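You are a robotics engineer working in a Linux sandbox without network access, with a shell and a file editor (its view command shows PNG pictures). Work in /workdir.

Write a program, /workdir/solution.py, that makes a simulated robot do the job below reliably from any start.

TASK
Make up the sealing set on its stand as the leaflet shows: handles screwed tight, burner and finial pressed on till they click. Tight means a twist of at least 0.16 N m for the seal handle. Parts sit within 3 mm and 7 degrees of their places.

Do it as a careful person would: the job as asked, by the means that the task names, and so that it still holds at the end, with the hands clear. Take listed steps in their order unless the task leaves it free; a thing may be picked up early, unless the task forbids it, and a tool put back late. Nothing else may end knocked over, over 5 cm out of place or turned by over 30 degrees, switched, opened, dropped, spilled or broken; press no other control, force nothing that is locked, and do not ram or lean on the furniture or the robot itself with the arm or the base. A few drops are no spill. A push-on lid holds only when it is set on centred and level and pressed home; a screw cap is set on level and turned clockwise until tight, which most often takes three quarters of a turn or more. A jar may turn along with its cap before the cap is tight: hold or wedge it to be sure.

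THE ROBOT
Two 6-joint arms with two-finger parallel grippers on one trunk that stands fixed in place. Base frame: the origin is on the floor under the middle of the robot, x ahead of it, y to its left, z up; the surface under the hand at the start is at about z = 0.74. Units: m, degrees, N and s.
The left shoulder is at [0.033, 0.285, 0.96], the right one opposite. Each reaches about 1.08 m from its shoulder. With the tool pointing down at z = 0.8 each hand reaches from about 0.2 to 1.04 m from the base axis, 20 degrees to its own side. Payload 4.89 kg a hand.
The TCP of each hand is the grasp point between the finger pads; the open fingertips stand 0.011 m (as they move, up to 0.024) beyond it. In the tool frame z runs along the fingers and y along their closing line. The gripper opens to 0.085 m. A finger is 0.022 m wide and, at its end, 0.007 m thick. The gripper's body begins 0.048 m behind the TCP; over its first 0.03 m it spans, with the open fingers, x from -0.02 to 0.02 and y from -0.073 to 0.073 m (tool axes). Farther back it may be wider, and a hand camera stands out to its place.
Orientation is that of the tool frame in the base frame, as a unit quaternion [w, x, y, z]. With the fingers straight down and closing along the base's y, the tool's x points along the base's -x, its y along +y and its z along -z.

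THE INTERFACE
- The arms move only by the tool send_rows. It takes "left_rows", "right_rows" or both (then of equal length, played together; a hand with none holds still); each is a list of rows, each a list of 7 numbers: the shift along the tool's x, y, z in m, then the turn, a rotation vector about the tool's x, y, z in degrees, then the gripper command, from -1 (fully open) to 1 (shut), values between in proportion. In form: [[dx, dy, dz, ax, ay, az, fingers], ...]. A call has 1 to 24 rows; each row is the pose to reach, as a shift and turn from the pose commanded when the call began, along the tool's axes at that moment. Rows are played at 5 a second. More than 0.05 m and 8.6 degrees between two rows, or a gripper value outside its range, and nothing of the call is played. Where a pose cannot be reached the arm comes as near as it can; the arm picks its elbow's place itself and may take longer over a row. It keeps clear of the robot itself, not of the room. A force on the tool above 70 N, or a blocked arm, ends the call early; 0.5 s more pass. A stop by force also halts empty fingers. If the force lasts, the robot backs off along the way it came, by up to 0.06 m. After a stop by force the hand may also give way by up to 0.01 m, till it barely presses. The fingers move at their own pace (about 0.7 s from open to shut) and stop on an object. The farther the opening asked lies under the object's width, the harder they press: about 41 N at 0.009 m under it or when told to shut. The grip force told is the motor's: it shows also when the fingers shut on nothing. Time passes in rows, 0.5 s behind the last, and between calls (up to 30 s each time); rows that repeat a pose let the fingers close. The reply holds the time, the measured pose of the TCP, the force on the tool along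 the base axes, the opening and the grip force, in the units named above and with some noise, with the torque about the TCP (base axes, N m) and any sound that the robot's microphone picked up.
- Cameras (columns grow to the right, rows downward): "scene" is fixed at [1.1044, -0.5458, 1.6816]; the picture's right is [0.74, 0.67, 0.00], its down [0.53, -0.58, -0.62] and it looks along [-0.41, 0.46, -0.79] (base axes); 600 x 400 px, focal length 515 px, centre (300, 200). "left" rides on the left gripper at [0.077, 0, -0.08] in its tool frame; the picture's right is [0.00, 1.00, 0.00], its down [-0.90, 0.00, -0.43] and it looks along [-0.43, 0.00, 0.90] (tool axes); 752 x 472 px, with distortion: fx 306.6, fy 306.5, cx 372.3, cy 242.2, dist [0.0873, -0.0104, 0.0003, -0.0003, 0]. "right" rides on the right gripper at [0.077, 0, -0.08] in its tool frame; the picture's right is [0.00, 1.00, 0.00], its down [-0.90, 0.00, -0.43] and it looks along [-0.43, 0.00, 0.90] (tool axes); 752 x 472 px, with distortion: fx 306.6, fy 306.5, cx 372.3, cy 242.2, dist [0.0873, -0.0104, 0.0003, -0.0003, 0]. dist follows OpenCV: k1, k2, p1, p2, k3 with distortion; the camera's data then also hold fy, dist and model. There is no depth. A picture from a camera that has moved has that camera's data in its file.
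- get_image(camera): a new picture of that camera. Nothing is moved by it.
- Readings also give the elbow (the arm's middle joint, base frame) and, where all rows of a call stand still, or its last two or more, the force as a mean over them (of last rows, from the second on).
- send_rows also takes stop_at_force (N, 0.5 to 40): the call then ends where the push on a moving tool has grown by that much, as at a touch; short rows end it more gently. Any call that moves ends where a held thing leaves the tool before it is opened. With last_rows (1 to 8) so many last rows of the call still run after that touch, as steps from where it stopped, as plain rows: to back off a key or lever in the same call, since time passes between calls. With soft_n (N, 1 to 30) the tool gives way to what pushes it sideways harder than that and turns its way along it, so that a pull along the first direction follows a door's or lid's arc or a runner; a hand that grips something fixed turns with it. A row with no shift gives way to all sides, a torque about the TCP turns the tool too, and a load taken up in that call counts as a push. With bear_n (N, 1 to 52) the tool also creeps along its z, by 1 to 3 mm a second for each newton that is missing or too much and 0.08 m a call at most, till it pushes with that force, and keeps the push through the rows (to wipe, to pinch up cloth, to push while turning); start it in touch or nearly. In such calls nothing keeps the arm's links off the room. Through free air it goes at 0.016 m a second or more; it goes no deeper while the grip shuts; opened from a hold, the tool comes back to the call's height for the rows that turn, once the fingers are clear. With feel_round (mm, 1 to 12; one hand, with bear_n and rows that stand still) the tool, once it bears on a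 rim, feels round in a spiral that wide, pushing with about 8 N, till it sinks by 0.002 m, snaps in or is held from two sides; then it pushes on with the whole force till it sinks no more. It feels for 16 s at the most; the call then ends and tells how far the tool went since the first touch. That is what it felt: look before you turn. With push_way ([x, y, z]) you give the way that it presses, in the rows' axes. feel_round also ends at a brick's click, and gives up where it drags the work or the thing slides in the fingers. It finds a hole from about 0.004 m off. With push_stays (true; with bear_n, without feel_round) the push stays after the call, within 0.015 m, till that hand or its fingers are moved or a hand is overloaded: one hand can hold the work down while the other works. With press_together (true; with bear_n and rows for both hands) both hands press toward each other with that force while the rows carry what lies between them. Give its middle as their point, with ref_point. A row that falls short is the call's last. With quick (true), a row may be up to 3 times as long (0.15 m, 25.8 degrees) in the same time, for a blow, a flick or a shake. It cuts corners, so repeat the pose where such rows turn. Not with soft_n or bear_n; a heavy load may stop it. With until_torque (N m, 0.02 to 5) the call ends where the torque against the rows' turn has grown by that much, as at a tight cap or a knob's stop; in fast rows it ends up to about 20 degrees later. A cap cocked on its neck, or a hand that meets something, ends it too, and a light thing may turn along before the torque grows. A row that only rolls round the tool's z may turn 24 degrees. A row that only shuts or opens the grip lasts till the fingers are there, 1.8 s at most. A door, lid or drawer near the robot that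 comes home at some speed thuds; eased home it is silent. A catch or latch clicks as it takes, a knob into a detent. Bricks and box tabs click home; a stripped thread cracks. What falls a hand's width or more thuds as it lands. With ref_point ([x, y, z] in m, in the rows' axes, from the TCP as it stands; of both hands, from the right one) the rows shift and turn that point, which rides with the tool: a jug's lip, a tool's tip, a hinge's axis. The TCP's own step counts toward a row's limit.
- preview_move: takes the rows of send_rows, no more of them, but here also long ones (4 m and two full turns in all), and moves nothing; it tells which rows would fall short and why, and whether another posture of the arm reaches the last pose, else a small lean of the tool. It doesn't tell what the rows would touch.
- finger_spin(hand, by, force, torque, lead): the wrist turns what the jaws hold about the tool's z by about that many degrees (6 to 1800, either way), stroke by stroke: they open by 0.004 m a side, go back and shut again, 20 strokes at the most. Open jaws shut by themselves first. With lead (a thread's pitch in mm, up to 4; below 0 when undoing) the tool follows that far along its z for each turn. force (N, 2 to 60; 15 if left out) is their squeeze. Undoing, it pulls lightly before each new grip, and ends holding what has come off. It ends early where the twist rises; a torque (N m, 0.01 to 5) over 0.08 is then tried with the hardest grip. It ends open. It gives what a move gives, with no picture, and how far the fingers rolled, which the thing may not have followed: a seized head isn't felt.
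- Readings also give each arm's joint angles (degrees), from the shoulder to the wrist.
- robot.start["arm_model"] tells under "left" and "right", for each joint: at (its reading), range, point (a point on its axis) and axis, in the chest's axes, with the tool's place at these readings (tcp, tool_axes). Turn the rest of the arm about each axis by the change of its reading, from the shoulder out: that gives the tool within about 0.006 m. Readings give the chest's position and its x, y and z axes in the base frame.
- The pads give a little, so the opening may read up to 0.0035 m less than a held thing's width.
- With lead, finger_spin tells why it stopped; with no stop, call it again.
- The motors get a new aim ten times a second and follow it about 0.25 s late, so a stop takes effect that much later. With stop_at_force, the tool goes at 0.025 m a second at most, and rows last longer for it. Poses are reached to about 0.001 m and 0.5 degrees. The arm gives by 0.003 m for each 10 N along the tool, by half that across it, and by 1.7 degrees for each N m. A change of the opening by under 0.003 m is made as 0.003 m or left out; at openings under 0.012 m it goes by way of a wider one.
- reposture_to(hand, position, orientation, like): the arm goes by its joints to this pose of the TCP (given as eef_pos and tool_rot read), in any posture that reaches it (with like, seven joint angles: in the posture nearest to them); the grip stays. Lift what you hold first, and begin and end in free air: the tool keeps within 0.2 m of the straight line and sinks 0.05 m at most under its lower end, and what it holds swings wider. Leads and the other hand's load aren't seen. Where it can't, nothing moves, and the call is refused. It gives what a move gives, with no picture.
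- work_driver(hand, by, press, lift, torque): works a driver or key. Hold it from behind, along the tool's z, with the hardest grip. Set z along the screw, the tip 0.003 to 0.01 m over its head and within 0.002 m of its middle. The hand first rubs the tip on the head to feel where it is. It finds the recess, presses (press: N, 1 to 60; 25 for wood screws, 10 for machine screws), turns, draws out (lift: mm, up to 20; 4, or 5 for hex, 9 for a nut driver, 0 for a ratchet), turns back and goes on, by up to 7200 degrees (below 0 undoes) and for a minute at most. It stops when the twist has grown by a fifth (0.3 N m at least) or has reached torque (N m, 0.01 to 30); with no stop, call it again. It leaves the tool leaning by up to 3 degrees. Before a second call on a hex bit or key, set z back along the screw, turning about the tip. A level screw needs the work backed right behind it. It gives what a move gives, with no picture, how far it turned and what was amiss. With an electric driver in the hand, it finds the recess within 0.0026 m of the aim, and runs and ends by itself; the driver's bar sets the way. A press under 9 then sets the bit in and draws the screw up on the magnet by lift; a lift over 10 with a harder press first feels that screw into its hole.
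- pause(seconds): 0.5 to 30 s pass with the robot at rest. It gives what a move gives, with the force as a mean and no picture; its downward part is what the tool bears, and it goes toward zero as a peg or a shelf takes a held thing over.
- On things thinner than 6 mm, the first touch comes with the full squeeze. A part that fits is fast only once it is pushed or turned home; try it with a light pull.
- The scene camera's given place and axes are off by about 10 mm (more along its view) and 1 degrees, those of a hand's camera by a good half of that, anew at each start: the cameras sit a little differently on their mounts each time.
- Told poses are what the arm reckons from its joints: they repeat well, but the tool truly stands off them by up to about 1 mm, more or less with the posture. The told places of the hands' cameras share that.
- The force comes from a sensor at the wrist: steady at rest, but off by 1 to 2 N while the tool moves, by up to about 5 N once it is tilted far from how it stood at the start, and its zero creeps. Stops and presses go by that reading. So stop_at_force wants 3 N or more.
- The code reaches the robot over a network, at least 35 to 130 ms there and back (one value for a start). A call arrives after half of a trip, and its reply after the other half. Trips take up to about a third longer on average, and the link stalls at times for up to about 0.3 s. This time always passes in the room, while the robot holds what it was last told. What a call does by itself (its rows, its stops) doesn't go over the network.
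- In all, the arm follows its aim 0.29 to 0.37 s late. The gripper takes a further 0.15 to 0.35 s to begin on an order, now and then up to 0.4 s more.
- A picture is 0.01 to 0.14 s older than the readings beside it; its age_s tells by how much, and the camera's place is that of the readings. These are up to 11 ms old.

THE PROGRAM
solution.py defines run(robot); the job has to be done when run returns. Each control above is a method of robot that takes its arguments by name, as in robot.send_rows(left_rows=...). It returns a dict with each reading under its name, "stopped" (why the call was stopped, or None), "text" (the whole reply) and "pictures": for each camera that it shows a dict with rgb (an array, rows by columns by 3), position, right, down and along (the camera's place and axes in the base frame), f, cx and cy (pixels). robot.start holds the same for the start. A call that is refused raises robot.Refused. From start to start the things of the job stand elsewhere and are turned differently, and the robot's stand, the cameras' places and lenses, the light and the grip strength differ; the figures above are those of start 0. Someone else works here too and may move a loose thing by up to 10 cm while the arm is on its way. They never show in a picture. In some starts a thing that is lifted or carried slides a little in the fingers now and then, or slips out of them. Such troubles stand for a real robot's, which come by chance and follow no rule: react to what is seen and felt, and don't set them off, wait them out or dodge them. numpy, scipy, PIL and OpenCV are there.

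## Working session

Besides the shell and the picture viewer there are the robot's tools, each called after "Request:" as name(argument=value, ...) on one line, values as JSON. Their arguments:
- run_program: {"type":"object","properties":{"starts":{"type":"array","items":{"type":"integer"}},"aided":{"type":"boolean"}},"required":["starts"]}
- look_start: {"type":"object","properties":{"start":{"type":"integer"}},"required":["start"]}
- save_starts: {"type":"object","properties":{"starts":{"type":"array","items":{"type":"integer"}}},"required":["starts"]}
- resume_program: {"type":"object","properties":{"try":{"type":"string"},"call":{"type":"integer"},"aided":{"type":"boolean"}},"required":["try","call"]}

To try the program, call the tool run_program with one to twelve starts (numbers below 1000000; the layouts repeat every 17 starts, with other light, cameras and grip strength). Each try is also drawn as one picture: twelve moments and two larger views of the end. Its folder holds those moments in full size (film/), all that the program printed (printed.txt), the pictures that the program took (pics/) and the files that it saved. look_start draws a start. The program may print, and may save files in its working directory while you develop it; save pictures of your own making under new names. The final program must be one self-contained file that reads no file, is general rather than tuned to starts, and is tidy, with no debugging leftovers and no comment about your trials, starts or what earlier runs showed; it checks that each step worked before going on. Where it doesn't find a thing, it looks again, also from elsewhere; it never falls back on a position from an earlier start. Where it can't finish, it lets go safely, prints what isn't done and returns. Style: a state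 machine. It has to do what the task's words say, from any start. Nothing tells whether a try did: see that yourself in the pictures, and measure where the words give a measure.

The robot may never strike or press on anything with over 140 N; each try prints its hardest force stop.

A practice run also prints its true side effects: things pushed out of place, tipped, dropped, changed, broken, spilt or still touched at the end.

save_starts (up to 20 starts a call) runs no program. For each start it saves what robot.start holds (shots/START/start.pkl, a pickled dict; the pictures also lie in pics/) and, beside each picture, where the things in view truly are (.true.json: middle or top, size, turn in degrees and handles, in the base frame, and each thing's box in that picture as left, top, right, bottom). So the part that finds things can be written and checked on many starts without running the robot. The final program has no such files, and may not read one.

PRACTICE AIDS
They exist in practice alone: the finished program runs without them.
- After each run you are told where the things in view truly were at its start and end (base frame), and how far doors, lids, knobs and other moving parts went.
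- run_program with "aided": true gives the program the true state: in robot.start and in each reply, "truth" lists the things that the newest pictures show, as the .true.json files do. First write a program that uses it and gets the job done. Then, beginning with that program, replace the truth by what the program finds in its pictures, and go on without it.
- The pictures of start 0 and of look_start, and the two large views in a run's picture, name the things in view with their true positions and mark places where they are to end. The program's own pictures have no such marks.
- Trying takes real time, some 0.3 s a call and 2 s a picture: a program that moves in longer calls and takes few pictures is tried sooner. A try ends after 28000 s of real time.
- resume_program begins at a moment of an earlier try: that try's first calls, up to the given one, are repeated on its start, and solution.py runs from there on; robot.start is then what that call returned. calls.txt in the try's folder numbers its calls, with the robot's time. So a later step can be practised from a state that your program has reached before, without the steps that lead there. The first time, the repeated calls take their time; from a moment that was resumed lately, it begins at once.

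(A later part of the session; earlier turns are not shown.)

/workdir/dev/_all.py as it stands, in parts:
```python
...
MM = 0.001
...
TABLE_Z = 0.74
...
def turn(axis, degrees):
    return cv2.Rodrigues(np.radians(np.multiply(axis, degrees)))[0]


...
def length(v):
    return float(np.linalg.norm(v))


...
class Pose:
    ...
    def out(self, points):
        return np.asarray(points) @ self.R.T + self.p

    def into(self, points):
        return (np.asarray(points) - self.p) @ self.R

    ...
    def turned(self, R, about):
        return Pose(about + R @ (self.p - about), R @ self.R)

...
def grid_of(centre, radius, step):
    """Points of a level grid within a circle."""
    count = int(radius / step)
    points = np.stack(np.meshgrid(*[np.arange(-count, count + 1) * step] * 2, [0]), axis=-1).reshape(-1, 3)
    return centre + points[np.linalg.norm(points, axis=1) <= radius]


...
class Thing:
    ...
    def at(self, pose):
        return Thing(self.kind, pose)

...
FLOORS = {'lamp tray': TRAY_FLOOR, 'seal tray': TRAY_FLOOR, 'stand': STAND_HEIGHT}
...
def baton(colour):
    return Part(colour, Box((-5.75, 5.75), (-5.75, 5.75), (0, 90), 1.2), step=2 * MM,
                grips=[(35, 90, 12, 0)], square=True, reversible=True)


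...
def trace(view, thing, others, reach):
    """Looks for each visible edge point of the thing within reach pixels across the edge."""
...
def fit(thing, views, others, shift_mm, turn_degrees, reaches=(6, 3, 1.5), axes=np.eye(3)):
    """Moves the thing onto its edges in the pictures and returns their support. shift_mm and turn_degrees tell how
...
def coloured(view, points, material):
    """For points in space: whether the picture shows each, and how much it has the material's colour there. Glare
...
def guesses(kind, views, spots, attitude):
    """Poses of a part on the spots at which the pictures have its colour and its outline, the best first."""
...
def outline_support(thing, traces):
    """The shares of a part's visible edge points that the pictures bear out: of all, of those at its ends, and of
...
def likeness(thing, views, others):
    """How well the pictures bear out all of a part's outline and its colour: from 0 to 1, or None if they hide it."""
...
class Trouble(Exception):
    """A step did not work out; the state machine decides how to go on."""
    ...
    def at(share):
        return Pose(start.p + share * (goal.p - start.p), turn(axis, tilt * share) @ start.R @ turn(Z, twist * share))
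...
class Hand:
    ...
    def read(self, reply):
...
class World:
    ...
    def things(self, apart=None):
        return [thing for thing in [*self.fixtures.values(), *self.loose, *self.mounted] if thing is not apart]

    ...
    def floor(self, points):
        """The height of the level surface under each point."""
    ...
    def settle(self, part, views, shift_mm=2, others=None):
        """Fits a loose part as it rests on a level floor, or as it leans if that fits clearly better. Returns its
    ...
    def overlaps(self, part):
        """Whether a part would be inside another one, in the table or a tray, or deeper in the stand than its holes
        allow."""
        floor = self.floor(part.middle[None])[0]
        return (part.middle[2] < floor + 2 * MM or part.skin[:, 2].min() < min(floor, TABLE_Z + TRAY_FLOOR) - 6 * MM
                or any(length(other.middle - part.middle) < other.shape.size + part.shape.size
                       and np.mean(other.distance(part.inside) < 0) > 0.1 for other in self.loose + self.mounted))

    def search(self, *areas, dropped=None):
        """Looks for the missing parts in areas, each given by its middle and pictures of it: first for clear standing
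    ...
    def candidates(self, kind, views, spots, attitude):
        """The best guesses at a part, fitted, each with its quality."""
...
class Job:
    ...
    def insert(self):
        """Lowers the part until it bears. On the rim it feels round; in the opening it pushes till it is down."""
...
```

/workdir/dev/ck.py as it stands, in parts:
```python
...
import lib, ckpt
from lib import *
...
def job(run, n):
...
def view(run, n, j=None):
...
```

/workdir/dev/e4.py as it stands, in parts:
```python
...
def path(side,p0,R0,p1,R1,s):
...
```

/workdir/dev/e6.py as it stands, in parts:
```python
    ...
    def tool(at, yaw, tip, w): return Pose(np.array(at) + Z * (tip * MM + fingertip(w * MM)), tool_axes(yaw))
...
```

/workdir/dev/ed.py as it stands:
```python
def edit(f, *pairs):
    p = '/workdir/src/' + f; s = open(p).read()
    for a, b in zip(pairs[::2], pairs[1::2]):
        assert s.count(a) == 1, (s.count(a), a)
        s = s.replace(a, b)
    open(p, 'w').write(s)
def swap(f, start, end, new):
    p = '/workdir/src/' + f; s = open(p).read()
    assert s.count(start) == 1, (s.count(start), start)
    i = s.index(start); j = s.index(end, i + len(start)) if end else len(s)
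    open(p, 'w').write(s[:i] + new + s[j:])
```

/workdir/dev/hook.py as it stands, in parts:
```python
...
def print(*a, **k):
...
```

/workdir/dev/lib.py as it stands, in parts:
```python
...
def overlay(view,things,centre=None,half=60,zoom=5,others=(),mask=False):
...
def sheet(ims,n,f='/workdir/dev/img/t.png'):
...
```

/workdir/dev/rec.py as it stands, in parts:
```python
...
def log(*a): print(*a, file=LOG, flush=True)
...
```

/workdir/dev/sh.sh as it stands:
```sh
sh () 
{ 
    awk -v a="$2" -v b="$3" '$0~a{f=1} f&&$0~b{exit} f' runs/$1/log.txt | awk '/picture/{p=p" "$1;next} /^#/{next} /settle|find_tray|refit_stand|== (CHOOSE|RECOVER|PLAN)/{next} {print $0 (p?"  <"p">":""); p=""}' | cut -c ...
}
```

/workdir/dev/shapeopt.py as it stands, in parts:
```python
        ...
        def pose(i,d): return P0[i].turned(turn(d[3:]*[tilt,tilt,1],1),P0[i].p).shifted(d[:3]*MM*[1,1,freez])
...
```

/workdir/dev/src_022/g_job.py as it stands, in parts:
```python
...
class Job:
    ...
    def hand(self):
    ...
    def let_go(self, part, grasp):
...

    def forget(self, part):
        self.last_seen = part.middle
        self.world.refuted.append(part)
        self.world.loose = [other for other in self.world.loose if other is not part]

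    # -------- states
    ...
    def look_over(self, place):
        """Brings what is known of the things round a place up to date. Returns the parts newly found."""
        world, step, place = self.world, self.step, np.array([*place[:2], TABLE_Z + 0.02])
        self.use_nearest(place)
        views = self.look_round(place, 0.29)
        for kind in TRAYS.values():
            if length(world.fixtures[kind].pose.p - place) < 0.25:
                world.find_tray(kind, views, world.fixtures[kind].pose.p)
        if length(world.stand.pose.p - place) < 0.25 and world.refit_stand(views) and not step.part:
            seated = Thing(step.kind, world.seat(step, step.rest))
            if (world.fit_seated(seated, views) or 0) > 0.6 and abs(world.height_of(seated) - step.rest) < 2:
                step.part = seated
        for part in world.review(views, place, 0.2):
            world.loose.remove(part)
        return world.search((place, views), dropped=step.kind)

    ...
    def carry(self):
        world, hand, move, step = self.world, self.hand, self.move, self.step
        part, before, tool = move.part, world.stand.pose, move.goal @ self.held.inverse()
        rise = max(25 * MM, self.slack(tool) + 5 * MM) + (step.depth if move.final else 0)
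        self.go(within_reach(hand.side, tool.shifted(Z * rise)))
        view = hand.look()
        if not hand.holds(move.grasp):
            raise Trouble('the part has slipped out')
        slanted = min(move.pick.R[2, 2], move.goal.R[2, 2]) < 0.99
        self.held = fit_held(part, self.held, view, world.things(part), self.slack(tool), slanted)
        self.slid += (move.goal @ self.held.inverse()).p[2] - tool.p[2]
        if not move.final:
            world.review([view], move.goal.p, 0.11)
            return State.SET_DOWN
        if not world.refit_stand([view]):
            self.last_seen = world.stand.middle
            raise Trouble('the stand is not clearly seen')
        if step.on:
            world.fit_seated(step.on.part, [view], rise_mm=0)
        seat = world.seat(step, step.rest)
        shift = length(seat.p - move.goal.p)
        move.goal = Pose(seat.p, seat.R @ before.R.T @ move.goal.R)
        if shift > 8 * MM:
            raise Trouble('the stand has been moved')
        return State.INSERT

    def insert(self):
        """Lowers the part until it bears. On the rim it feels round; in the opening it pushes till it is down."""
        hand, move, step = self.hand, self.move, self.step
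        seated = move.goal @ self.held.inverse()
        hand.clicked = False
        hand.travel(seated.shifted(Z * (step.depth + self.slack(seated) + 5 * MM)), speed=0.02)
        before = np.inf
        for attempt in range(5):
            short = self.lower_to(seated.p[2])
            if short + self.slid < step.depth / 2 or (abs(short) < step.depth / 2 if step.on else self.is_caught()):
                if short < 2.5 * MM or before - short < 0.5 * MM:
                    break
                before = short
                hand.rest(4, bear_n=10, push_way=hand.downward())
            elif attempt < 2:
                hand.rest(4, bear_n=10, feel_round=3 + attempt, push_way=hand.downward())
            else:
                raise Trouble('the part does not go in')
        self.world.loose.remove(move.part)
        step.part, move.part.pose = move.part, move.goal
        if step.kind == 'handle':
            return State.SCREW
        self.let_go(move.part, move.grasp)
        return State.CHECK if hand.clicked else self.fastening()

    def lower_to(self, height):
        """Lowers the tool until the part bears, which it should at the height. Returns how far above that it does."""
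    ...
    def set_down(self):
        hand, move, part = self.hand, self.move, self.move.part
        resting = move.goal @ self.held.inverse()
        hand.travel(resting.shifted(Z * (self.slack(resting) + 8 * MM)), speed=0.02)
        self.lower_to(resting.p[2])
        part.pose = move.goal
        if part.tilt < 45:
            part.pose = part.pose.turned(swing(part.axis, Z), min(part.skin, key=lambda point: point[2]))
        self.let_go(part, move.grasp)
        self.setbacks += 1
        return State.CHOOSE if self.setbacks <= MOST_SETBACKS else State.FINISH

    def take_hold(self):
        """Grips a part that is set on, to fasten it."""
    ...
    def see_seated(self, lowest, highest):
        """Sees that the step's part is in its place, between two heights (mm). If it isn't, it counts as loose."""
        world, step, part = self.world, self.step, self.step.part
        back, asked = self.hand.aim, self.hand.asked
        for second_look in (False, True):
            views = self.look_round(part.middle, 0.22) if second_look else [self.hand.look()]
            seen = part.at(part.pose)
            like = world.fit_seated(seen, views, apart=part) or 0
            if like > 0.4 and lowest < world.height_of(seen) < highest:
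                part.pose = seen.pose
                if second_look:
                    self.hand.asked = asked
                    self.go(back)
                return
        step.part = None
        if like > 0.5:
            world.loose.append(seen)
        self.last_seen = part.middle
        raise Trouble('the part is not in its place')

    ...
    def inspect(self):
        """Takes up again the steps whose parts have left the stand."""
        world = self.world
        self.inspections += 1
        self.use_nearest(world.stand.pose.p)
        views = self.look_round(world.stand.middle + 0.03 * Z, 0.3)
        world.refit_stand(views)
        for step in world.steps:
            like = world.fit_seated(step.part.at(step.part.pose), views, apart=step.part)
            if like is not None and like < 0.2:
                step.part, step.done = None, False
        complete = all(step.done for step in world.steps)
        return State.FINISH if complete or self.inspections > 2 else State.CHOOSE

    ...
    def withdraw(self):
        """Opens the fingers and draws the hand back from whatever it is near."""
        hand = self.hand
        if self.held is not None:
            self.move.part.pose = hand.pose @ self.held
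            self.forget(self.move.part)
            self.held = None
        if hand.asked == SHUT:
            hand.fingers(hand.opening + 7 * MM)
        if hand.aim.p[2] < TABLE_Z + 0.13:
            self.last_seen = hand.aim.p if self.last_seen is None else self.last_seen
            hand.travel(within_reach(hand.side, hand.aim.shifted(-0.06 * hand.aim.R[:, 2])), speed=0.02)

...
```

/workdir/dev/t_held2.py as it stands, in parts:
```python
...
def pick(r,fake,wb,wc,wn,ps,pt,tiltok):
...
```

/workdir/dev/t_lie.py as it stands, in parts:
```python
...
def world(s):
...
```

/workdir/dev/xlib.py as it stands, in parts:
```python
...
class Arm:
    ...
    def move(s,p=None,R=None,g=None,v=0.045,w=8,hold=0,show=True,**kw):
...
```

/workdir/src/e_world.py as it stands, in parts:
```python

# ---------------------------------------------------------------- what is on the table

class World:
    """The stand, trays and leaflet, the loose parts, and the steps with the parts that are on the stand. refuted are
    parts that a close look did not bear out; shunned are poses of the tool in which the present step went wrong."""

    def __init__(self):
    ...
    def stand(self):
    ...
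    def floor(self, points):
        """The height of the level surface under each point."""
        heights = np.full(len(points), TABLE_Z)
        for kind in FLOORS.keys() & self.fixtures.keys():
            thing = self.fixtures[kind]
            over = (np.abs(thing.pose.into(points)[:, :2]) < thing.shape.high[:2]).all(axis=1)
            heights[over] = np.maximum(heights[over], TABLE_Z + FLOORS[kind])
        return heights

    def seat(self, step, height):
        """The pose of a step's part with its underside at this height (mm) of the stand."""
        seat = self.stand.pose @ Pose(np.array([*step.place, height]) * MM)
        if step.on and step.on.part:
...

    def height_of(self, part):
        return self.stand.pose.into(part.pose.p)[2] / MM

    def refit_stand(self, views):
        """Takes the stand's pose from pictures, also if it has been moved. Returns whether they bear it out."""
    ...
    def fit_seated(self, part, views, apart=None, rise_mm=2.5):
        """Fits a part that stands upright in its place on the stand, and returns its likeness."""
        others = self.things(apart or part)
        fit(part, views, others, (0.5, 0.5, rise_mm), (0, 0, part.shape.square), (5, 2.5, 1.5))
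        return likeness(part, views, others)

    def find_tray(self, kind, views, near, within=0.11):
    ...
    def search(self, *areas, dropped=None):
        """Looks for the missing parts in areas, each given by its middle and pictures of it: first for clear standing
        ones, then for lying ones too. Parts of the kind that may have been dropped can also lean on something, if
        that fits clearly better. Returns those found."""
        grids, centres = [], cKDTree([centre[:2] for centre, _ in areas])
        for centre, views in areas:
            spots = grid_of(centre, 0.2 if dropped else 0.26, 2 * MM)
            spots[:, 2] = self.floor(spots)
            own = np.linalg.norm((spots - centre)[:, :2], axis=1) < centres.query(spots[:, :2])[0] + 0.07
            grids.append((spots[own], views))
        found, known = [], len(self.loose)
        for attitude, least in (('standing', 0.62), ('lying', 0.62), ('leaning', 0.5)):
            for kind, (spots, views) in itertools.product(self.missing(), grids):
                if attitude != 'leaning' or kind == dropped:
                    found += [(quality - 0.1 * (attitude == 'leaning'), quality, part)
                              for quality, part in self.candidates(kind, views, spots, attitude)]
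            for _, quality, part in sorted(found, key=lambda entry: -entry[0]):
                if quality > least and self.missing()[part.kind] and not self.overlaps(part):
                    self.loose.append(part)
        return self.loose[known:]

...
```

View /workdir/runs/023_start1011/film.png

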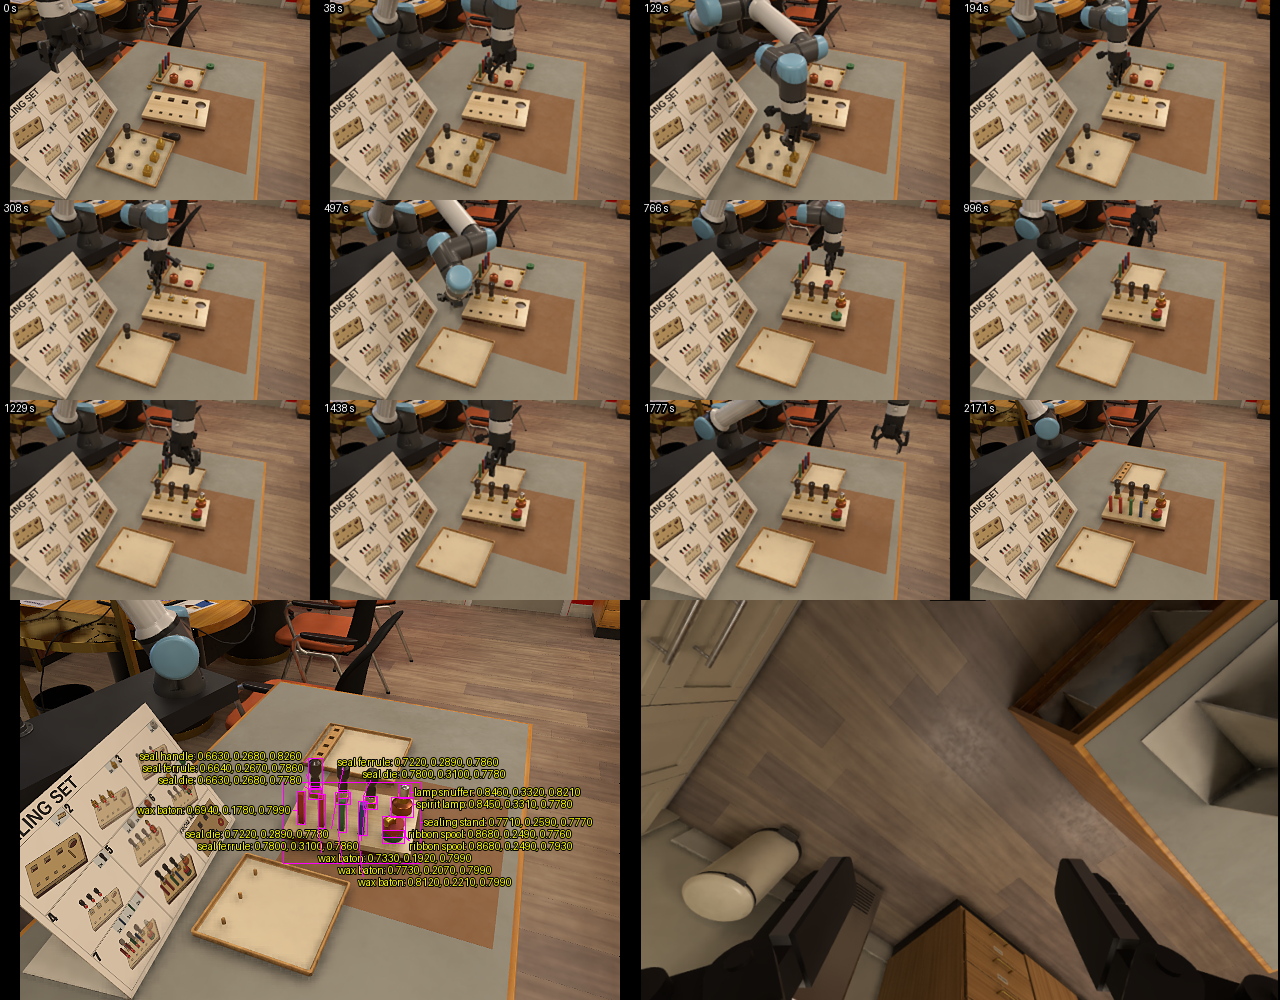

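```bash
cd /workdir && cat > /tmp/t.py <<'E'
import sys; sys.path.insert(0,'/workdir/dev')
from ck import *
run='023_start1011'
j=job(run,377); W=j.world; p=j.move.part; ims=[]
V=[view(run,n,j) for n in (371,373,375,377)]
for v in V: ims.append(overlay(v,[],p.middle,30,5))
q=p.at(p.pose@p.shape.reversal); o=W.things(p)
print('upright',W.settle(p.at(p.pose),V[:3],others=o),W.settle(p.at(p.pose),V[3:],others=o),'reversed',W.settle(q.at(q.pose),V[:3],others=o),W.settle(q.at(q.pose),V[3:],others=o))
j=job(run,383); v=view(run,383,j); ims.append(overlay(v,[],(v.tool@j.held).out(p.shape.middle),60,5))
j=job(run,399); p=j.step.part
for n in (401,403,405,407,410): ims.append(overlay(view(run,n,j),[],p.middle,50,5))
sheet([cv2.resize(i,(230,230)) for i in ims],5)
E
python /tmp/t.py; sed -n '/== GRASP .finial. after call 377/,/== PRESS/p' runs/023_start1011/log.txt | cut -c1-150 | grep -v "4 {} " | head -20
```

```text
upright 0.6876473426818848 0.49992431004842125 reversed 0.5045456290245056 0.3581103391425554
== GRASP [finial] after call 377
#378 t=820.5 send_r l 2 q p=[794.2 430.2 839.2] F=[0.7, -0.9, 1.2] T=[0.12, 0.11, 0.02] w=26.8/0.0
#379 t=824.2 send_r l 15 {'stop_at_force': 5} p=[794.  429.7 768.4] F=[0.2, -0.7, 0.4] T=[0.11, 0.05, 0.03] w=26.8/0.1
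#380 t=825.7 send_r l 1 {} p=[794.1 429.8 768.5] F=[0.3, 0.0, 0.2] T=[0.03, 0.05, 0.04] w=19.3/40.7
#381 t=827.5 send_r l 5 q p=[794.  429.8 788.6] F=[0.3, -0.5, -0.6] T=[0.06, 0.04, 0.0] w=19.3/40.5
== CARRY [finial] after call 381
#382 t=830.9 send_r l 13 q p=[867.2 249.1 866.6] F=[0.2, -0.7, 0.3] T=[0.1, 0.03, 0.03] w=18.7/41.1
#383 picture left
   fit_held 0.1s: d=[0.   0.69 0.23] turn=[-0.01 -0.01 -0.  ] sup=(0.4169965982437134, 73)
   refit_stand 0.0s: True [770.54 259.02 739.67] tilt 0.0 az 0 yaw 19.7
== INSERT [finial] after call 383
#384 t=832.4 send_r l 3 q p=[867.  249.  857.3] F=[0.6, -0.8, -0.3] T=[0.11, 0.1, 0.02] w=18.7/40.9
#385 t=834.4 send_r l 9 {'stop_at_force': 4} p=[867.3 248.6 843.7] F=[0.1, -0.4, 1.4] T=[0.07, 0.04, 0.03] w=18.7/40.9 stopped in row 7 (left hand): t
   lower_to 0.0s: short 9.3 slid 0.2
   is_caught 0.0s: False
#389 t=846.8 send_r l 4 {'bear_n': 10, 'feel_round': 3, 'push_way': [-9.92248239536488e-05, 0.00033518491015718024, 0.9999999389027533]} p=[862. 238. 
#390 t=847.9 send_r l 4 {'stop_at_force': 4} p=[862.1 238.1 843. ] F=[0.4, -0.6, 0.5] T=[0.1, 0.07, 0.01] w=18.7/40.7 stopped in row 3 (left hand): th
   lower_to 0.0s: short 8.6 slid 0.2
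   is_caught 0.0s: False
#394 t=856.8 send_r l 4 {'bear_n': 10, 'feel_round': 4, 'push_way': [0.007389423837096428, -0.006742949324804406, 0.9999499632730423]} p=[859.6 236.3 
```

View /workdir/dev/img/t.png

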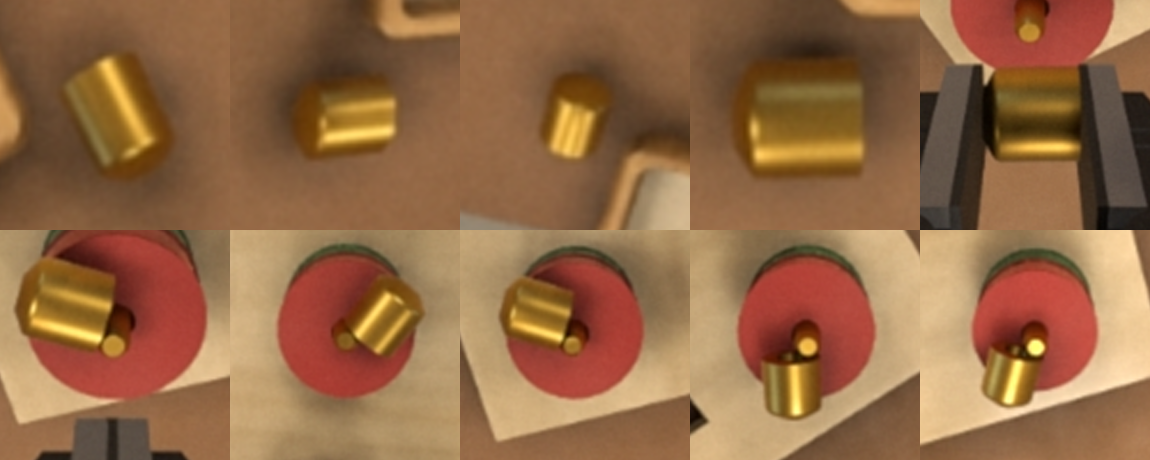

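```bash
cd /workdir && python - <<'E'
import glob,re,numpy as np
S={}
for f in sorted(glob.glob('runs/019*/log.txt')+glob.glob('runs/02[1-3]*/log.txt')):
    L=open(f).read()
    if '== INSPECT' not in L: continue
    for m in re.finditer(r'fit_seated \S+ (.*) like (\S+) d=\[([^]]*)\]',L[L.index('== INSPECT'):]):
        if m[2]!='None': S.setdefault(m[1].split()[-1],[]).append((float(m[2]),f[5:-8].replace('_start',':')+m[1][0]))
for k,v in S.items(): print(k,len(v),sorted(v)[:7 if k=='baton' else 3])
E
. dev/sh.sh; W=150; sh 023_start1007 'PLAN .baton 4' 'INSPECT' | grep -v "== [AG]" | head -44;  sh 023_start1014 'PLAN .baton 2' 'PLAN .baton 3' | grep -v "== [AG]\|fit_seated" | head -30
```

```text
handle 81 [(0.62, '022:1010h'), (0.7, '022:1010h'), (0.73, '023:1004h')]
lamp 27 [(0.66, '022:1010l'), (0.68, '022:1011l'), (0.69, '022:1012l')]
snuffer 27 [(0.45, '021:37s'), (0.45, '023:1004s'), (0.45, '023:1009s')]
spool 27 [(0.85, '022:1004r'), (0.86, '022:1011r'), (0.86, '022:1017r')]
finial 26 [(0.51, '021:37f'), (0.51, '022:1010f'), (0.54, '022:1013f')]
baton 108 [(0.37, '023:1007g'), (0.45, '022:1013r'), (0.5, '023:1004b'), (0.54, '021:37b'), (0.58, '022:1013r'), (0.58, '023:1007r'), (0.59, '022:1013b')]
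   plan_step 0.4s: right cost 0.7 pitch 0 tip [ 0.  0. 32.] open 21.0 final True pick [678.5  196.63 745.  ] tilt 0.0 az 0 yaw 78.1 goal [772.21 -93.8
== CARRY [baton 4 (blue)] after call 571
   FORCED DROP at row 14 of 16
!!! baton 4 (blue), CARRY: the right arm was stopped on its way
== FIND [baton 4 (blue)] after call 576
   fit_seated 0.0s: blue baton like 0.1 d=[-0.45 -0.06  0.57] at [ 25.85 -49.58  14.57]  < #578 #580 #582>
   search 8.5s missing {}
       blue baton [771.8  -91.19 764.42] tilt 29.2 az -89 yaw -93.5
   plan_step 1.8s: right cost 5.1 pitch 30 tip [-3.  0. 32.] open 21.0 final True pick [771.8  -91.19 764.42] tilt 29.2 az -89 yaw 86.5 goal [771.95 -
== CARRY [baton 4 (blue)] after call 588
   fit_held 0.0s: d=[-0.12 -0.24 -0.3 ] turn=[0.48 0.48 0.25] sup=(0.9152542352676392, 59)  < #590>
== INSERT [baton 4 (blue)] after call 590
   lower_to 0.0s: short -0.1 slid -0.1
== CHECK [baton 4 (blue)] after call 594
   fit_seated 0.0s: blue baton like 0.2 d=[-1.04 -0.34 -0.  ] at [ 25.45 -49.05  14.  ]  < #595>
   fit_seated 0.1s: blue baton like None d=[-0.18  1.49 -2.44] at [ 27.42 -49.52  11.56]  < #597 #599 #601>
!!! baton 4 (blue), CHECK: the part is not in its place
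== FIND [baton 4 (blue)] after call 602
   fit_seated 0.0s: blue baton like 0.58 d=[-0.07 -0.11  0.84] at [ 25.88 -49.96  14.84]  < #604 #606 #608>
   search 4.5s missing {}
       blue baton [765.   -91.98 755.29] tilt 2.7 az -19 yaw -8.5
   plan_step 0.1s: right cost 1.1 pitch 0 tip [ 0.  0. 32.] open 21.0 final True pick [765.   -91.98 755.29] tilt 2.7 az -19 yaw 81.5 goal [772.01 -93
== CARRY [baton 4 (blue)] after call 614
   fit_held 0.1s: d=[0.02 0.54 9.53] turn=[0.13 0.03 0.12] sup=(0.6780698299407959, 98)  < #616>
== INSERT [baton 4 (blue)] after call 616
   lower_to 0.0s: short 5.7 slid 9.5
   is_caught 0.0s: False
   lower_to 0.0s: short 5.4 slid 9.5
   is_caught 0.0s: False
   lower_to 0.0s: short 5.3 slid 9.5
   is_caught 0.0s: False
!!! baton 4 (blue), INSERT: the part does not go in
== CARRY [baton 4 (blue)] after call 633
   fit_held 0.1s: d=[ 0.   -0.06 -0.08] turn=[ 0.15  0.01 -0.07] sup=(0.641208827495575, 98)  < #635>
== INSERT [baton 4 (blue)] after call 635
   lower_to 0.0s: short 5.7 slid 9.5
   is_caught 0.0s: False
   lower_to 0.0s: short 5.8 slid 9.5
   is_caught 0.0s: False
   lower_to 0.0s: short 5.7 slid 9.5
   is_caught 0.0s: False
!!! baton 4 (blue), INSERT: the part does not go in
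   plan_aside 0.6s: right cost 0.0 pitch 0 tip [ 0.  0. 32.] open 21.0 final False pick [765.   -91.98 755.29] tilt 2.7 az -19 yaw 81.5 goal [ 697.61 
== CARRY [baton 4 (blue)] after call 652
   plan_step 0.0s: right cost 1.2 pitch 0 tip [ 0.  0. 32.] open 21.0 final True pick [594.54 302.23 745.  ] tilt 0.0 az 0 yaw 88.2 goal [ 709.17 -113
== CARRY [baton 2 (red)] after call 648
   FORCED DROP at row 11 of 20
!!! baton 2 (red), CARRY: the right arm was stopped on its way
== FIND [baton 2 (red)] after call 652
   search 22.6s missing {}
       red baton [662.38  29.84 745.75] tilt 90.0 az 100 yaw 99.9
   search 0.3s missing {}
       red baton [ 667.64 -118.79  765.53] tilt 2.0 az 118 yaw 22.4
   plan_step 3.6s: right cost 5.1 pitch 0 tip [-6.  0. 47.] open 21.0 final True pick [ 667.64 -118.79  765.53] tilt 2.0 az 118 yaw -67.7 goal [ 708.2
!!! baton 2 (red), APPROACH: there is less room for the fingers than there seemed to be  < #666>
   plan_step 6.8s: right cost 6.3 pitch 0 tip [ 0.  0. 82.] open 21.0 final True pick [ 669.42 -128.39  765.53] tilt 2.0 az 118 yaw 22.3 goal [ 708.27
!!! baton 2 (red), GRASP: the fingers shut to 0 mm, not on the part
   plan_step 7.2s: right cost 6.9 pitch 0 tip [ 0.  0. 82.] open 21.0 final True pick [ 667.46 -133.89  765.53] tilt 2.0 az 114 yaw -71.7 goal [ 708.2
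!!! baton 2 (red), GRASP: the fingers shut to 0 mm, not on the part
   plan_step 7.4s: right cost 6.8 pitch 0 tip [ 0.  0. 82.] open 21.0 final True pick [ 669.14 -128.95  765.53] tilt 2.0 az 115 yaw 109.2 goal [ 708.2
!!! baton 2 (red), GRASP: the fingers shut to 0 mm, not on the part
   plan_step 13.2s: left cost 8.9 pitch 0 tip [ 0.  0. 82.] open 21.0 final True pick [ 672.14 -135.61  765.53] tilt 2.0 az 119 yaw -157.0 goal [ 708.
!!! baton 2 (red), APPROACH: the part is not where it was  < #691>
== FIND [baton 2 (red)] after call 692
   search 0.8s missing {}
       red baton [662.92  27.39 745.75] tilt 90.0 az 100 yaw 100.4
   search 0.6s missing {}
       red baton [661.97  30.36 745.75] tilt 90.0 az 100 yaw 100.0
   plan_step 6.4s: left cost 20.7 pitch 90 tip [ 3.  0. 47.] open 21.0 final False pick [646.35 118.99 745.75] tilt 90.0 az -80 yaw 100.0 goal [635.8 
== CARRY [baton 2 (red)] after call 710
   fit_held 0.0s: d=[1.93 0.21 0.65] turn=[ 0.06  0.01 -0.13] sup=(0.9247311949729919, 93)  < #712>
== SET_DOWN [baton 2 (red)] after call 712
   lower_to 0.0s: short -0.3 slid 0.7
   plan_step 6.1s: left cost 14.5 pitch 45 tip [-6.  0. 37.] open 21.0 final False pick [635.8  215.95 750.75] tilt 90.0 az 0 yaw 0.0 goal [580.8   55
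```

```bash
cd /workdir/dev && python - <<'E'
from ed import *
edit('e_world.py', """            heights[over] = np.maximum(heights[over], TABLE_Z + FLOORS[kind])
""", """            heights[over] = np.maximum(heights[over], TABLE_Z + FLOORS[kind])
        for part in self.mounted:
            if part.kind.endswith('spool'):
                over = np.linalg.norm((points - part.pose.p)[:, :2], axis=1) < part.shape.high[0]
                heights[over] = part.pose.p[2] + part.shape.height
""", '''        """Fits a part that stands upright in its place on the stand, and returns its likeness."""
        others = self.things(apart or part)
        fit(part, views, others, (0.5, 0.5, rise_mm), (0, 0, part.shape.square), (5, 2.5, 1.5))
        return likeness(part, views, others)
''', '''        """Fits a part that stands in its place on the stand, and returns its likeness. A baton has so much play in
        its hole that it can lean to any side."""
        others, upright = self.things(apart or part), part.pose
        fit(part, views, others, (0.5, 0.5, rise_mm), (0, 0, part.shape.square), (5, 2.5, 1.5))
        like = likeness(part, views, others)
        if part.kind.endswith('baton') and len(views) > 1:
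            to_beat = max((like or 0) + 0.15, 0.5)
            for lean in itertools.product((-6, 0, 6), (-6, 0, 6), [0]):
                leaning = part.at(upright.turned(turn(upright.R @ lean, 1), upright.out(Z * 7 * MM)))
                fit(leaning, views, others, (0.7, 0.7, 1), (1, 1, 1), (4, 2.5, 1.5))
                if (better := likeness(leaning, views, others) or 0) > to_beat:
                    like = to_beat = better
                    part.pose = leaning.pose
        return like
''', "(('standing', 0.62), ('lying', 0.62), ('leaning', 0.5))", "(('standing', np.inf if dropped else 0.7), ('lying', 0.62), ('leaning', 0.5))")
E
cat > t_insp.py <<'E'
"""fit_seated on the batons in all recorded inspections and second looks"""
from ck import *
import re
S=[]
for f in sorted(glob.glob('/workdir/runs/01[5-9]*/log.txt')+glob.glob('/workdir/runs/02[1-9]*/log.txt')):
    run=f.split('/')[-2]; L=open(f).read()
    for m in re.finditer(r'== (INSPECT|CHECK) \[baton.* after call (\d+)\n((?:[# ].*\n)*)',L):
        ns=[int(n) for n in re.findall(r'#(\d+) picture',m[3])][-3:]
        if len(ns)<3: continue
        j=job(run,int(m[2])); W=j.world; V=[view(run,n,j) for n in ns]
        if m[1]=='INSPECT': W.refit_stand(V)
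        for st in W.steps if m[1]=='INSPECT' else [j.step]:
            if 'baton' in st.kind and st.part:
                p=st.part.at(st.part.pose); l=W.fit_seated(p,V,apart=st.part) or 0; off=length((p.middle-W.seat(st,st.home).p)[:2])*1000; S.append((l,p.tilt,off))
                if p.tilt>.1 or l<.5 or off>1.5: print(run,m[1],st.name,'%.2f tilt %.1f off %.1f'%(l,p.tilt,off))
print(len(S),np.percentile(S,[0,5,50,95,100],axis=0))
E
python t_insp.py
```

```text
015_start3 CHECK baton 1 (red) 0.00 tilt 0.0 off 0.3
015_start5 INSPECT baton 2 (red) 0.77 tilt 0.4 off 0.9
015_start5 INSPECT baton 3 (green) 0.57 tilt 6.5 off 4.2
015_start5 INSPECT baton 4 (blue) 0.03 tilt 0.0 off 0.6
015_start7 INSPECT baton 2 (red) 0.00 tilt 0.0 off 0.7
015_start7 INSPECT baton 3 (green) 0.13 tilt 0.0 off 1.3
015_start7 INSPECT baton 4 (blue) 0.84 tilt 0.7 off 0.5
015_start9 CHECK baton 2 (red) 0.03 tilt 0.0 off 0.9
016_start32 INSPECT baton 4 (blue) 0.86 tilt 0.8 off 0.4
018_start116 INSPECT baton 4 (blue) 0.98 tilt 0.4 off 0.6
018_start28 INSPECT baton 1 (red) 0.94 tilt 1.1 off 0.1
021_start30 INSPECT baton 1 (red) 0.94 tilt 0.5 off 0.3
022_start1013 INSPECT baton 2 (red) 0.45 tilt 0.0 off 0.5
022_start1013 INSPECT baton 4 (blue) 0.79 tilt 1.1 off 1.3
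023_start1004 INSPECT baton 2 (red) 0.93 tilt 0.7 off 0.2
023_start1004 INSPECT baton 4 (blue) 0.50 tilt 0.0 off 0.3
023_start1007 CHECK baton 4 (blue) 0.81 tilt 2.7 off 2.1
023_start1007 INSPECT baton 1 (red) 0.98 tilt 0.3 off 0.9
023_start1007 INSPECT baton 3 (green) 0.93 tilt 6.6 off 4.3
161 [[0.   0.   0.07]
 [0.57 0.   0.18]
 [0.88 0.   0.55]
 [0.97 0.48 0.97]
 [0.99 6.57 4.28]]
```

```bash
cd /workdir/dev && python - <<'E'
from ed import *
edit('e_world.py', """    def height_of(self, part):
        return self.stand.pose.into(part.pose.p)[2] / MM
""", '''    def sits(self, part, lowest, highest):
        """Whether a part is upright, with its underside between two heights (mm) of the stand."""
        return part.tilt < 3.5 and lowest < self.stand.pose.into(part.pose.p)[2] / MM < highest
''')
edit('g_job.py', "> 0.6 and abs(world.height_of(seated) - step.rest) < 2:", "> 0.6 and world.sits(seated, step.rest - 2, step.rest + 2):",
"if like > 0.4 and lowest < world.height_of(seen) < highest:", "if like > 0.4 and world.sits(seen, lowest, highest):",
'''"""Takes up again the steps whose parts have left the stand."""''', '''"""Takes up again the steps whose parts lean or have left the stand."""''',
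"""            like = world.fit_seated(step.part.at(step.part.pose), views, apart=step.part)
            if like is not None and like < 0.2:
                step.part, step.done = None, False
""", """            seen = step.part.at(step.part.pose)
            like = world.fit_seated(seen, views, apart=step.part)
            if seen.tilt > MOST_TILT:
                world.loose.append(seen)
            if seen.tilt > MOST_TILT or (like is not None and like < 0.2):
                step.part, step.done = None, False
""",
"slanted = min(move.pick.R[2, 2], move.goal.R[2, 2]) < 0.99", "slanted = min(move.pick.R[2, 2], move.goal.R[2, 2]) < 0.999 or self.setbacks > 2",
"""            short = self.lower_to(seated.p[2])
""", """            short = self.lower_to(seated.p[2])
            if length((hand.pose.p - seated.p)[:2]) > 8 * MM:
                raise Trouble('the part has gone off its place')
""",
"""    def forget(self, part):
        self.last_seen = part.middle
        self.world.refuted.append(part)
        self.world.loose = [other for other in self.world.loose if other is not part]
""", """    def forget(self, part, refuted=True):
        self.last_seen = part.middle
        self.world.loose = [other for other in self.world.loose if other is not part]
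        if refuted:
            self.world.refuted.append(part)
""", """        self.let_go(part, move.grasp)
        self.setbacks += 1
""", """        self.let_go(part, move.grasp)
        if self.setbacks > 1:
            self.forget(part, refuted=False)
        self.setbacks += 1
""", "            self.forget(self.move.part)\n", "            self.forget(self.move.part, refuted=False)\n")
edit('e_world.py', "part.tilt < 3.5 and", "part.tilt < MOST_TILT and", """# ---------------------------------------------------------------- what is on the table

""", """# ---------------------------------------------------------------- what is on the table

MOST_TILT = 3.5


""")
E
grep -n "height_of" ../src/*.py; cd ..; python - <<'E'
import glob,re,numpy as np
D=[]
for f in sorted(glob.glob('runs/01[6-9]*/log.txt')+glob.glob('runs/02[1-3]*/log.txt')):
    for m in re.finditer(r'== INSERT \[([^]]*)\].*\n((?:[# ].*\n)*)(.*)',open(f).read()):
        P=np.array([x.split() for x in re.findall(r' p=\[([^]]*)\].* w=[0-9.]*/[1-9][0-9]',m[2])],float)
        if len(P): D.append((round(float(np.linalg.norm((P[-1]-P[0])[:2])),1),f[5:-8],m[1],'!!!' in m[3],m[2].count('feel_round')))
print(len(D),sum(d[4]>0 for d in D)); print(*sorted(D)[-9:],sep='\n')
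E
cd dev; (timeout 400 python t_sv.py '02[12]*' 0 > /tmp/sv0.txt 2>&1 & timeout 400 python t_sv.py '02[12]*' 1 > /tmp/sv1.txt 2>&1; wait); cat /tmp/sv0.txt /tmp/sv1.txt | cut -c1-200
```

```text
659 82
(3.4, '022_start1014', 'baton 4 (blue)', False, 1)
(3.4, '023_start1004', 'handle 3', False, 1)
(4.3, '021_start39', 'handle 2', False, 1)
(4.4, '023_start1007', 'baton 4 (blue)', True, 2)
(4.6, '023_start1004', 'baton 3 (green)', False, 2)
(4.7, '023_start1007', 'baton 4 (blue)', True, 2)
(5.4, '023_start1014', 'snuffer', False, 1)
(5.9, '022_start1013', 'handle 2', False, 1)
(14.8, '023_start1011', 'finial', False, 2)
021_start29 30s 19 {} [('handle', 86)]
021_start37 32s 19 {} []
022_start1003 17s 19 {} [('handle', 86)]
022_start1005 23s 19 {} [('handle', 86)]
022_start1008 23s 19 {} [('handle', 86)]
022_start1010 24s 19 {} [('handle', 86)]
022_start1012 18s 19 {} [('handle', 84)]
022_start1014 14s 19 {} [('handle', 86), ('handle', 86)]
021_start30 9s 19 {} []
021_start39 24s 19 {} [('handle', 86)]
022_start1004 21s 19 {} [('handle', 86)]
022_start1007 20s 19 {} [('handle', 86)]
022_start1009 27s 19 {} [('handle', 86)]
022_start1011 23s 19 {} [('handle', 86)]
022_start1013 30s 19 {} [('handle', 86)]
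022_start1017 13s 17 {'burner': 1, 'green baton': 1} []
```

```bash
cd /workdir; grep -h "search\|calibrate\|== FIND" runs/022_start1017/log.txt | cut -c1-200; grep -c "== FIND" runs/02[12]*/log.txt | tr '\n' ' '; cat > /tmp/t.py <<'E'
import sys; sys.path.insert(0,'/workdir/dev')
from ck import *
import re
run='022_start1017'; L=open(f'/workdir/runs/{run}/log.txt').read(); m=re.search(r'== CHOOSE \[\] after call (\d+)',L)
j=job(run,int(m[1])); W=j.world
pics=[(int(n),c) for n,c in re.findall(r'#(\d+) picture (left|right)',L[:m.start()])][-16:]
V=[view(run,n,j) for n,cc in pics if cc=='left']; V=V[:1]+V[5:]
ims=[]
for k in ('burner','baton 3'):
    pk=np.array(re.search(r'pick \[([^]]*)\].*\n== APPROACH \['+k,L)[1].split(),float)*MM
    kind='burner' if k=='burner' else 'green baton'
    W.loose=[p for p in W.loose if p.kind!=kind]
    spots=grid_of(pk*[1,1,0],.03,2*MM); spots[:,2]=W.floor(spots)
    print(kind,pk,[(round(s,2),p.pose.p*1000) for s,p in guesses(kind,V,spots,'standing')][:3],[(round(s,2),p.pose.p*1000,W.overlaps(p)) for s,p in W.candidates(kind,V,spots,'standing')][:3])
    ims+=[overlay(v,[],pk+Z*.02,45,5) for v in V]
sheet([cv2.resize(i,(200,200)) for i in ims],4)
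E
python /tmp/t.py
```

```text
   calibrate 0.3s: True [ 1.03  2.27 -4.06  0.16 -0.38  0.02] [745.85 -67.91 740.2 ] tilt 0.0 az 0 yaw 90.2 wood [194.   165.61 119.08]
   calibrate 0.3s: True [-7.75  3.43 -2.93  0.24  0.36 -0.55] [746.2  -68.06 740.77] tilt 0.0 az 0 yaw 90.2 wood [180.44 155.   110.75]
   search 15.0s missing {'burner': 1, 'green baton': 1}
== FIND [burner] after call 257
   search 9.9s missing {}
runs/021_start29/log.txt:0 runs/021_start30/log.txt:0 runs/021_start37/log.txt:1 runs/021_start39/log.txt:1 runs/022_start1003/log.txt:0 runs/022_start1004/log.txt:0 runs/022_start1005/log.txt:0 runs/022_start1007/log.txt:1 runs/022_start1008/log.txt:1 runs/022_start1009/log.txt:0 runs/022_start1010/log.txt:1 runs/022_start1011/log.txt:3 runs/022_start1012/log.txt:0 runs/022_start1013/log.txt:2 runs/022_start1014/log.txt:1 runs/022_start1017/log.txt:1 burner [0.7  0.22 0.74] [(np.float64(0.46), array([695.91, 219.7 , 745.  ]))] [(np.float64(0.59), array([696.1 , 215.78, 745.  ]), False)]
green baton [0.65 0.14 0.74] [(np.float64(0.59), array([651.89, 138.78, 745.  ])), (np.float64(0.56), array([651.89, 138.78, 745.  ])), (np.float64(0.49), array([651.89, 138.78, 745.  ]))] [(np.float64(0.55), array([652.23, 138.44, 745.  ]), False)]
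```

View /workdir/dev/img/t.png

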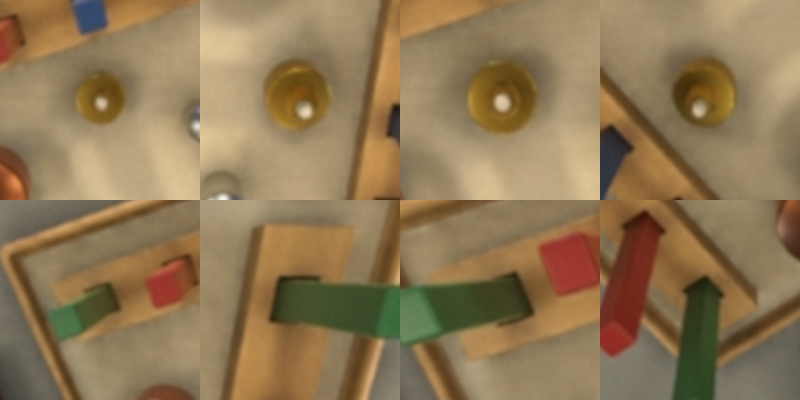

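```bash
cd /workdir; cat > /tmp/t.py <<'E'
import sys; sys.path.insert(0,'/workdir/dev')
from ck import *
import re
run='022_start1017'; L=open(f'/workdir/runs/{run}/log.txt').read(); m=re.search(r'== CHOOSE \[\] after call (\d+)',L)
j=job(run,int(m[1])); W=j.world
pics=[(int(n),c) for n,c in re.findall(r'#(\d+) picture (left|right)',L[:m.start()])][-16:]
V=[view(run,n,j) for n,cc in pics if cc=='left']; V=V[:1]+V[5:]
spots=grid_of(W.fixtures['lamp tray'].pose.p,.26,2*MM); spots[:,2]=W.floor(spots); ims=[]
for kind in ('burner','green baton'):
    c=W.candidates(kind,V,spots,'standing')
    print(kind,[(round(s,2),p.pose.p*1000) for s,p in guesses(kind,V,spots,'standing')][:3],[(round(s,2),p.pose.p*1000,W.overlaps(p)) for s,p in c][:3])
    p=max(c,key=lambda e:e[0])[1]
    for v in V:
        sh,co=coloured(v,p.inside,p.shape.material); print('  ',np.round(outline_support(p,[trace(v,p,W.things(),1.5)]),2),co[sh].mean().round(2))
        ims.append(overlay(v,[p],p.middle,25 if kind=='burner' else 55,5))
print([(p.kind,round(likeness(p,V,W.things(p)) or 0,2)) for p in W.loose if p.pose.p[1]>0])
sheet([cv2.resize(i,(250,250)) for i in ims],4)
E
python /tmp/t.py; grep -h calibrate runs/02[12]*/log.txt | awk '{print}' | sed 's/.*True//; s/tilt.*wood.*//' | head -32 | paste - - | cut -c1-150
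```

```text
burner [(np.float64(0.44), array([696.67, 220.04, 745.  ])), (np.float64(0.43), array([832.67, 348.04, 740.  ])), (np.float64(0.26), array([840.67, 348.04, 740.  ]))] [(np.float64(0.43), array([696.9 , 219.48, 745.  ]), False)]
   [0.29 0.42 0.48] 0.68
   [0.46 0.44 0.57] 0.66
   [0.46 0.45 0.53] 0.83
   [0.47 0.48 0.35] 0.78
green baton [(np.float64(0.58), array([652.67, 138.04, 745.  ])), (np.float64(0.51), array([650.67, 138.04, 745.  ])), (np.float64(0.51), array([652.67, 138.04, 745.  ]))] [(np.float64(0.48), array([652.2 , 138.53, 745.  ]), False), (np.float64(0.34), array([785.03, 225.85, 745.  ]), False)]
   [0.73 0.21 0.73] 0.76
   [0.89 0.89 0.89] 1.0
   [0.81 0.81 0.81] 0.96
   [0.94 0.94 0.94] 0.94
[('green spool', 0.96), ('red spool', 0.93), ('blue baton', 0.96), ('lamp', 0.86), ('snuffer', 0.92), ('red baton', 0.85), ('finial', 0.75), ('red baton', 0.65)]
 [ 4.82  6.67  9.82 -0.17 -0.07 -0.18] [744.67 -18.94 739.98] 	 [-3.45 -1.27 -0.16 -0.11  0.69  0.1 ] [745.18 -19.02 740.  ] 
 [ 5.91 -1.39  2.79  0.61 -0.09 -0.28] [741.26 -70.71 740.01] 	 [-1.75  9.19 -3.04  0.27 -0.   -0.33] [741.8  -70.66 739.98] 
 [ 1.86 -0.1   0.1  -0.37 -0.39 -0.06] [751.22 -44.52 740.38] 	 [ 1.44 -0.16  0.84  0.1  -0.09  0.45] [750.16 -45.85 740.02] 
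 [-2.93  4.92 -0.46 -0.54  0.18  0.29] [807.94 -42.85 740.55] 	 [ 1.04  1.43  0.94  0.45 -0.14 -0.48] [808.57 -43.05 740.78] 
 [-6.14  2.34 -1.73 -0.39 -0.43  0.01] [758.81 -35.36 739.77] 	 [ 1.85  1.99 -4.87 -0.09  0.17 -0.09] [759.96 -35.05 740.01] 
 [-5.27 -3.74 -4.89  0.02 -0.02  0.29] [676.97 -92.29 739.99] 	 [-6.95  6.42 -5.46 -0.49 -0.19 -0.13] [676.1  -91.7  739.04] 
 [ 3.61  2.81 -0.25  0.3   0.01  0.41] [723.08 -43.72 740.  ] 	 [ 4.21 -1.57 -5.05  0.37  0.03  0.01] [723.34 -43.34 739.71] 
 [  5.98  -4.32 -14.13   0.26   0.13   0.78] [ 717.79 -109.17  739.98] 	 [-0.64 -3.5  -3.24  0.02  0.16 -0.5 ] [ 716.93 -109.33  739.85] 
 [-1.86  1.16 -1.69  0.35 -0.22  0.12] [806.58 -43.96 740.  ] 	 [ -2.18  -3.64 -10.94  -0.01  -0.03  -0.26] [806.64 -44.67 740.03] 
 [-1.74  7.84  6.5   0.45  0.41  0.01] [761.22 -36.77 740.11] 	 [ 2.53  0.67 -1.26 -0.18  0.33 -0.3 ] [761.26 -36.74 739.97] 
 [ 6.54  0.38 -3.85  0.57 -0.1  -0.35] [734.5   39.13 740.5 ] 	 [-1.81  1.89 -2.56  0.25 -0.25 -0.34] [735.1   38.62 740.66] 
 [ 1.64  2.36  3.85  0.35 -0.5  -0.35] [771.71 258.54 739.99] 	 [-0.54  1.92  8.21  0.22 -0.05 -0.42] [770.95 258.42 739.39] 
 [ 1.3  -2.68  7.16 -0.41 -0.09  0.67] [792.92 134.32 740.42] 	 [ 0.17 -5.97  3.47  0.18 -0.38 -0.4 ] [793.26 133.75 740.68] 
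 [ 6.58 -2.64  1.62  0.3   0.   -0.06] [694.81 -79.17 739.99] 	 [  4.81   0.65 -15.48   0.58   0.06  -0.15] [695.05 -79.66 740.  ] 
 [ 1.68 -2.51 -7.52 -0.78 -0.11  0.28] [741.05 -44.53 740.03] 	 [ -5.97   5.58 -20.76   0.62  -0.01  -0.85] [741.22 -44.25 739.96] 
 [ 1.03  2.27 -4.06  0.16 -0.38  0.02] [745.85 -67.91 740.2 ] 	 [-7.75  3.43 -2.93  0.24  0.36 -0.55] [746.2  -68.06 740.77] 
```

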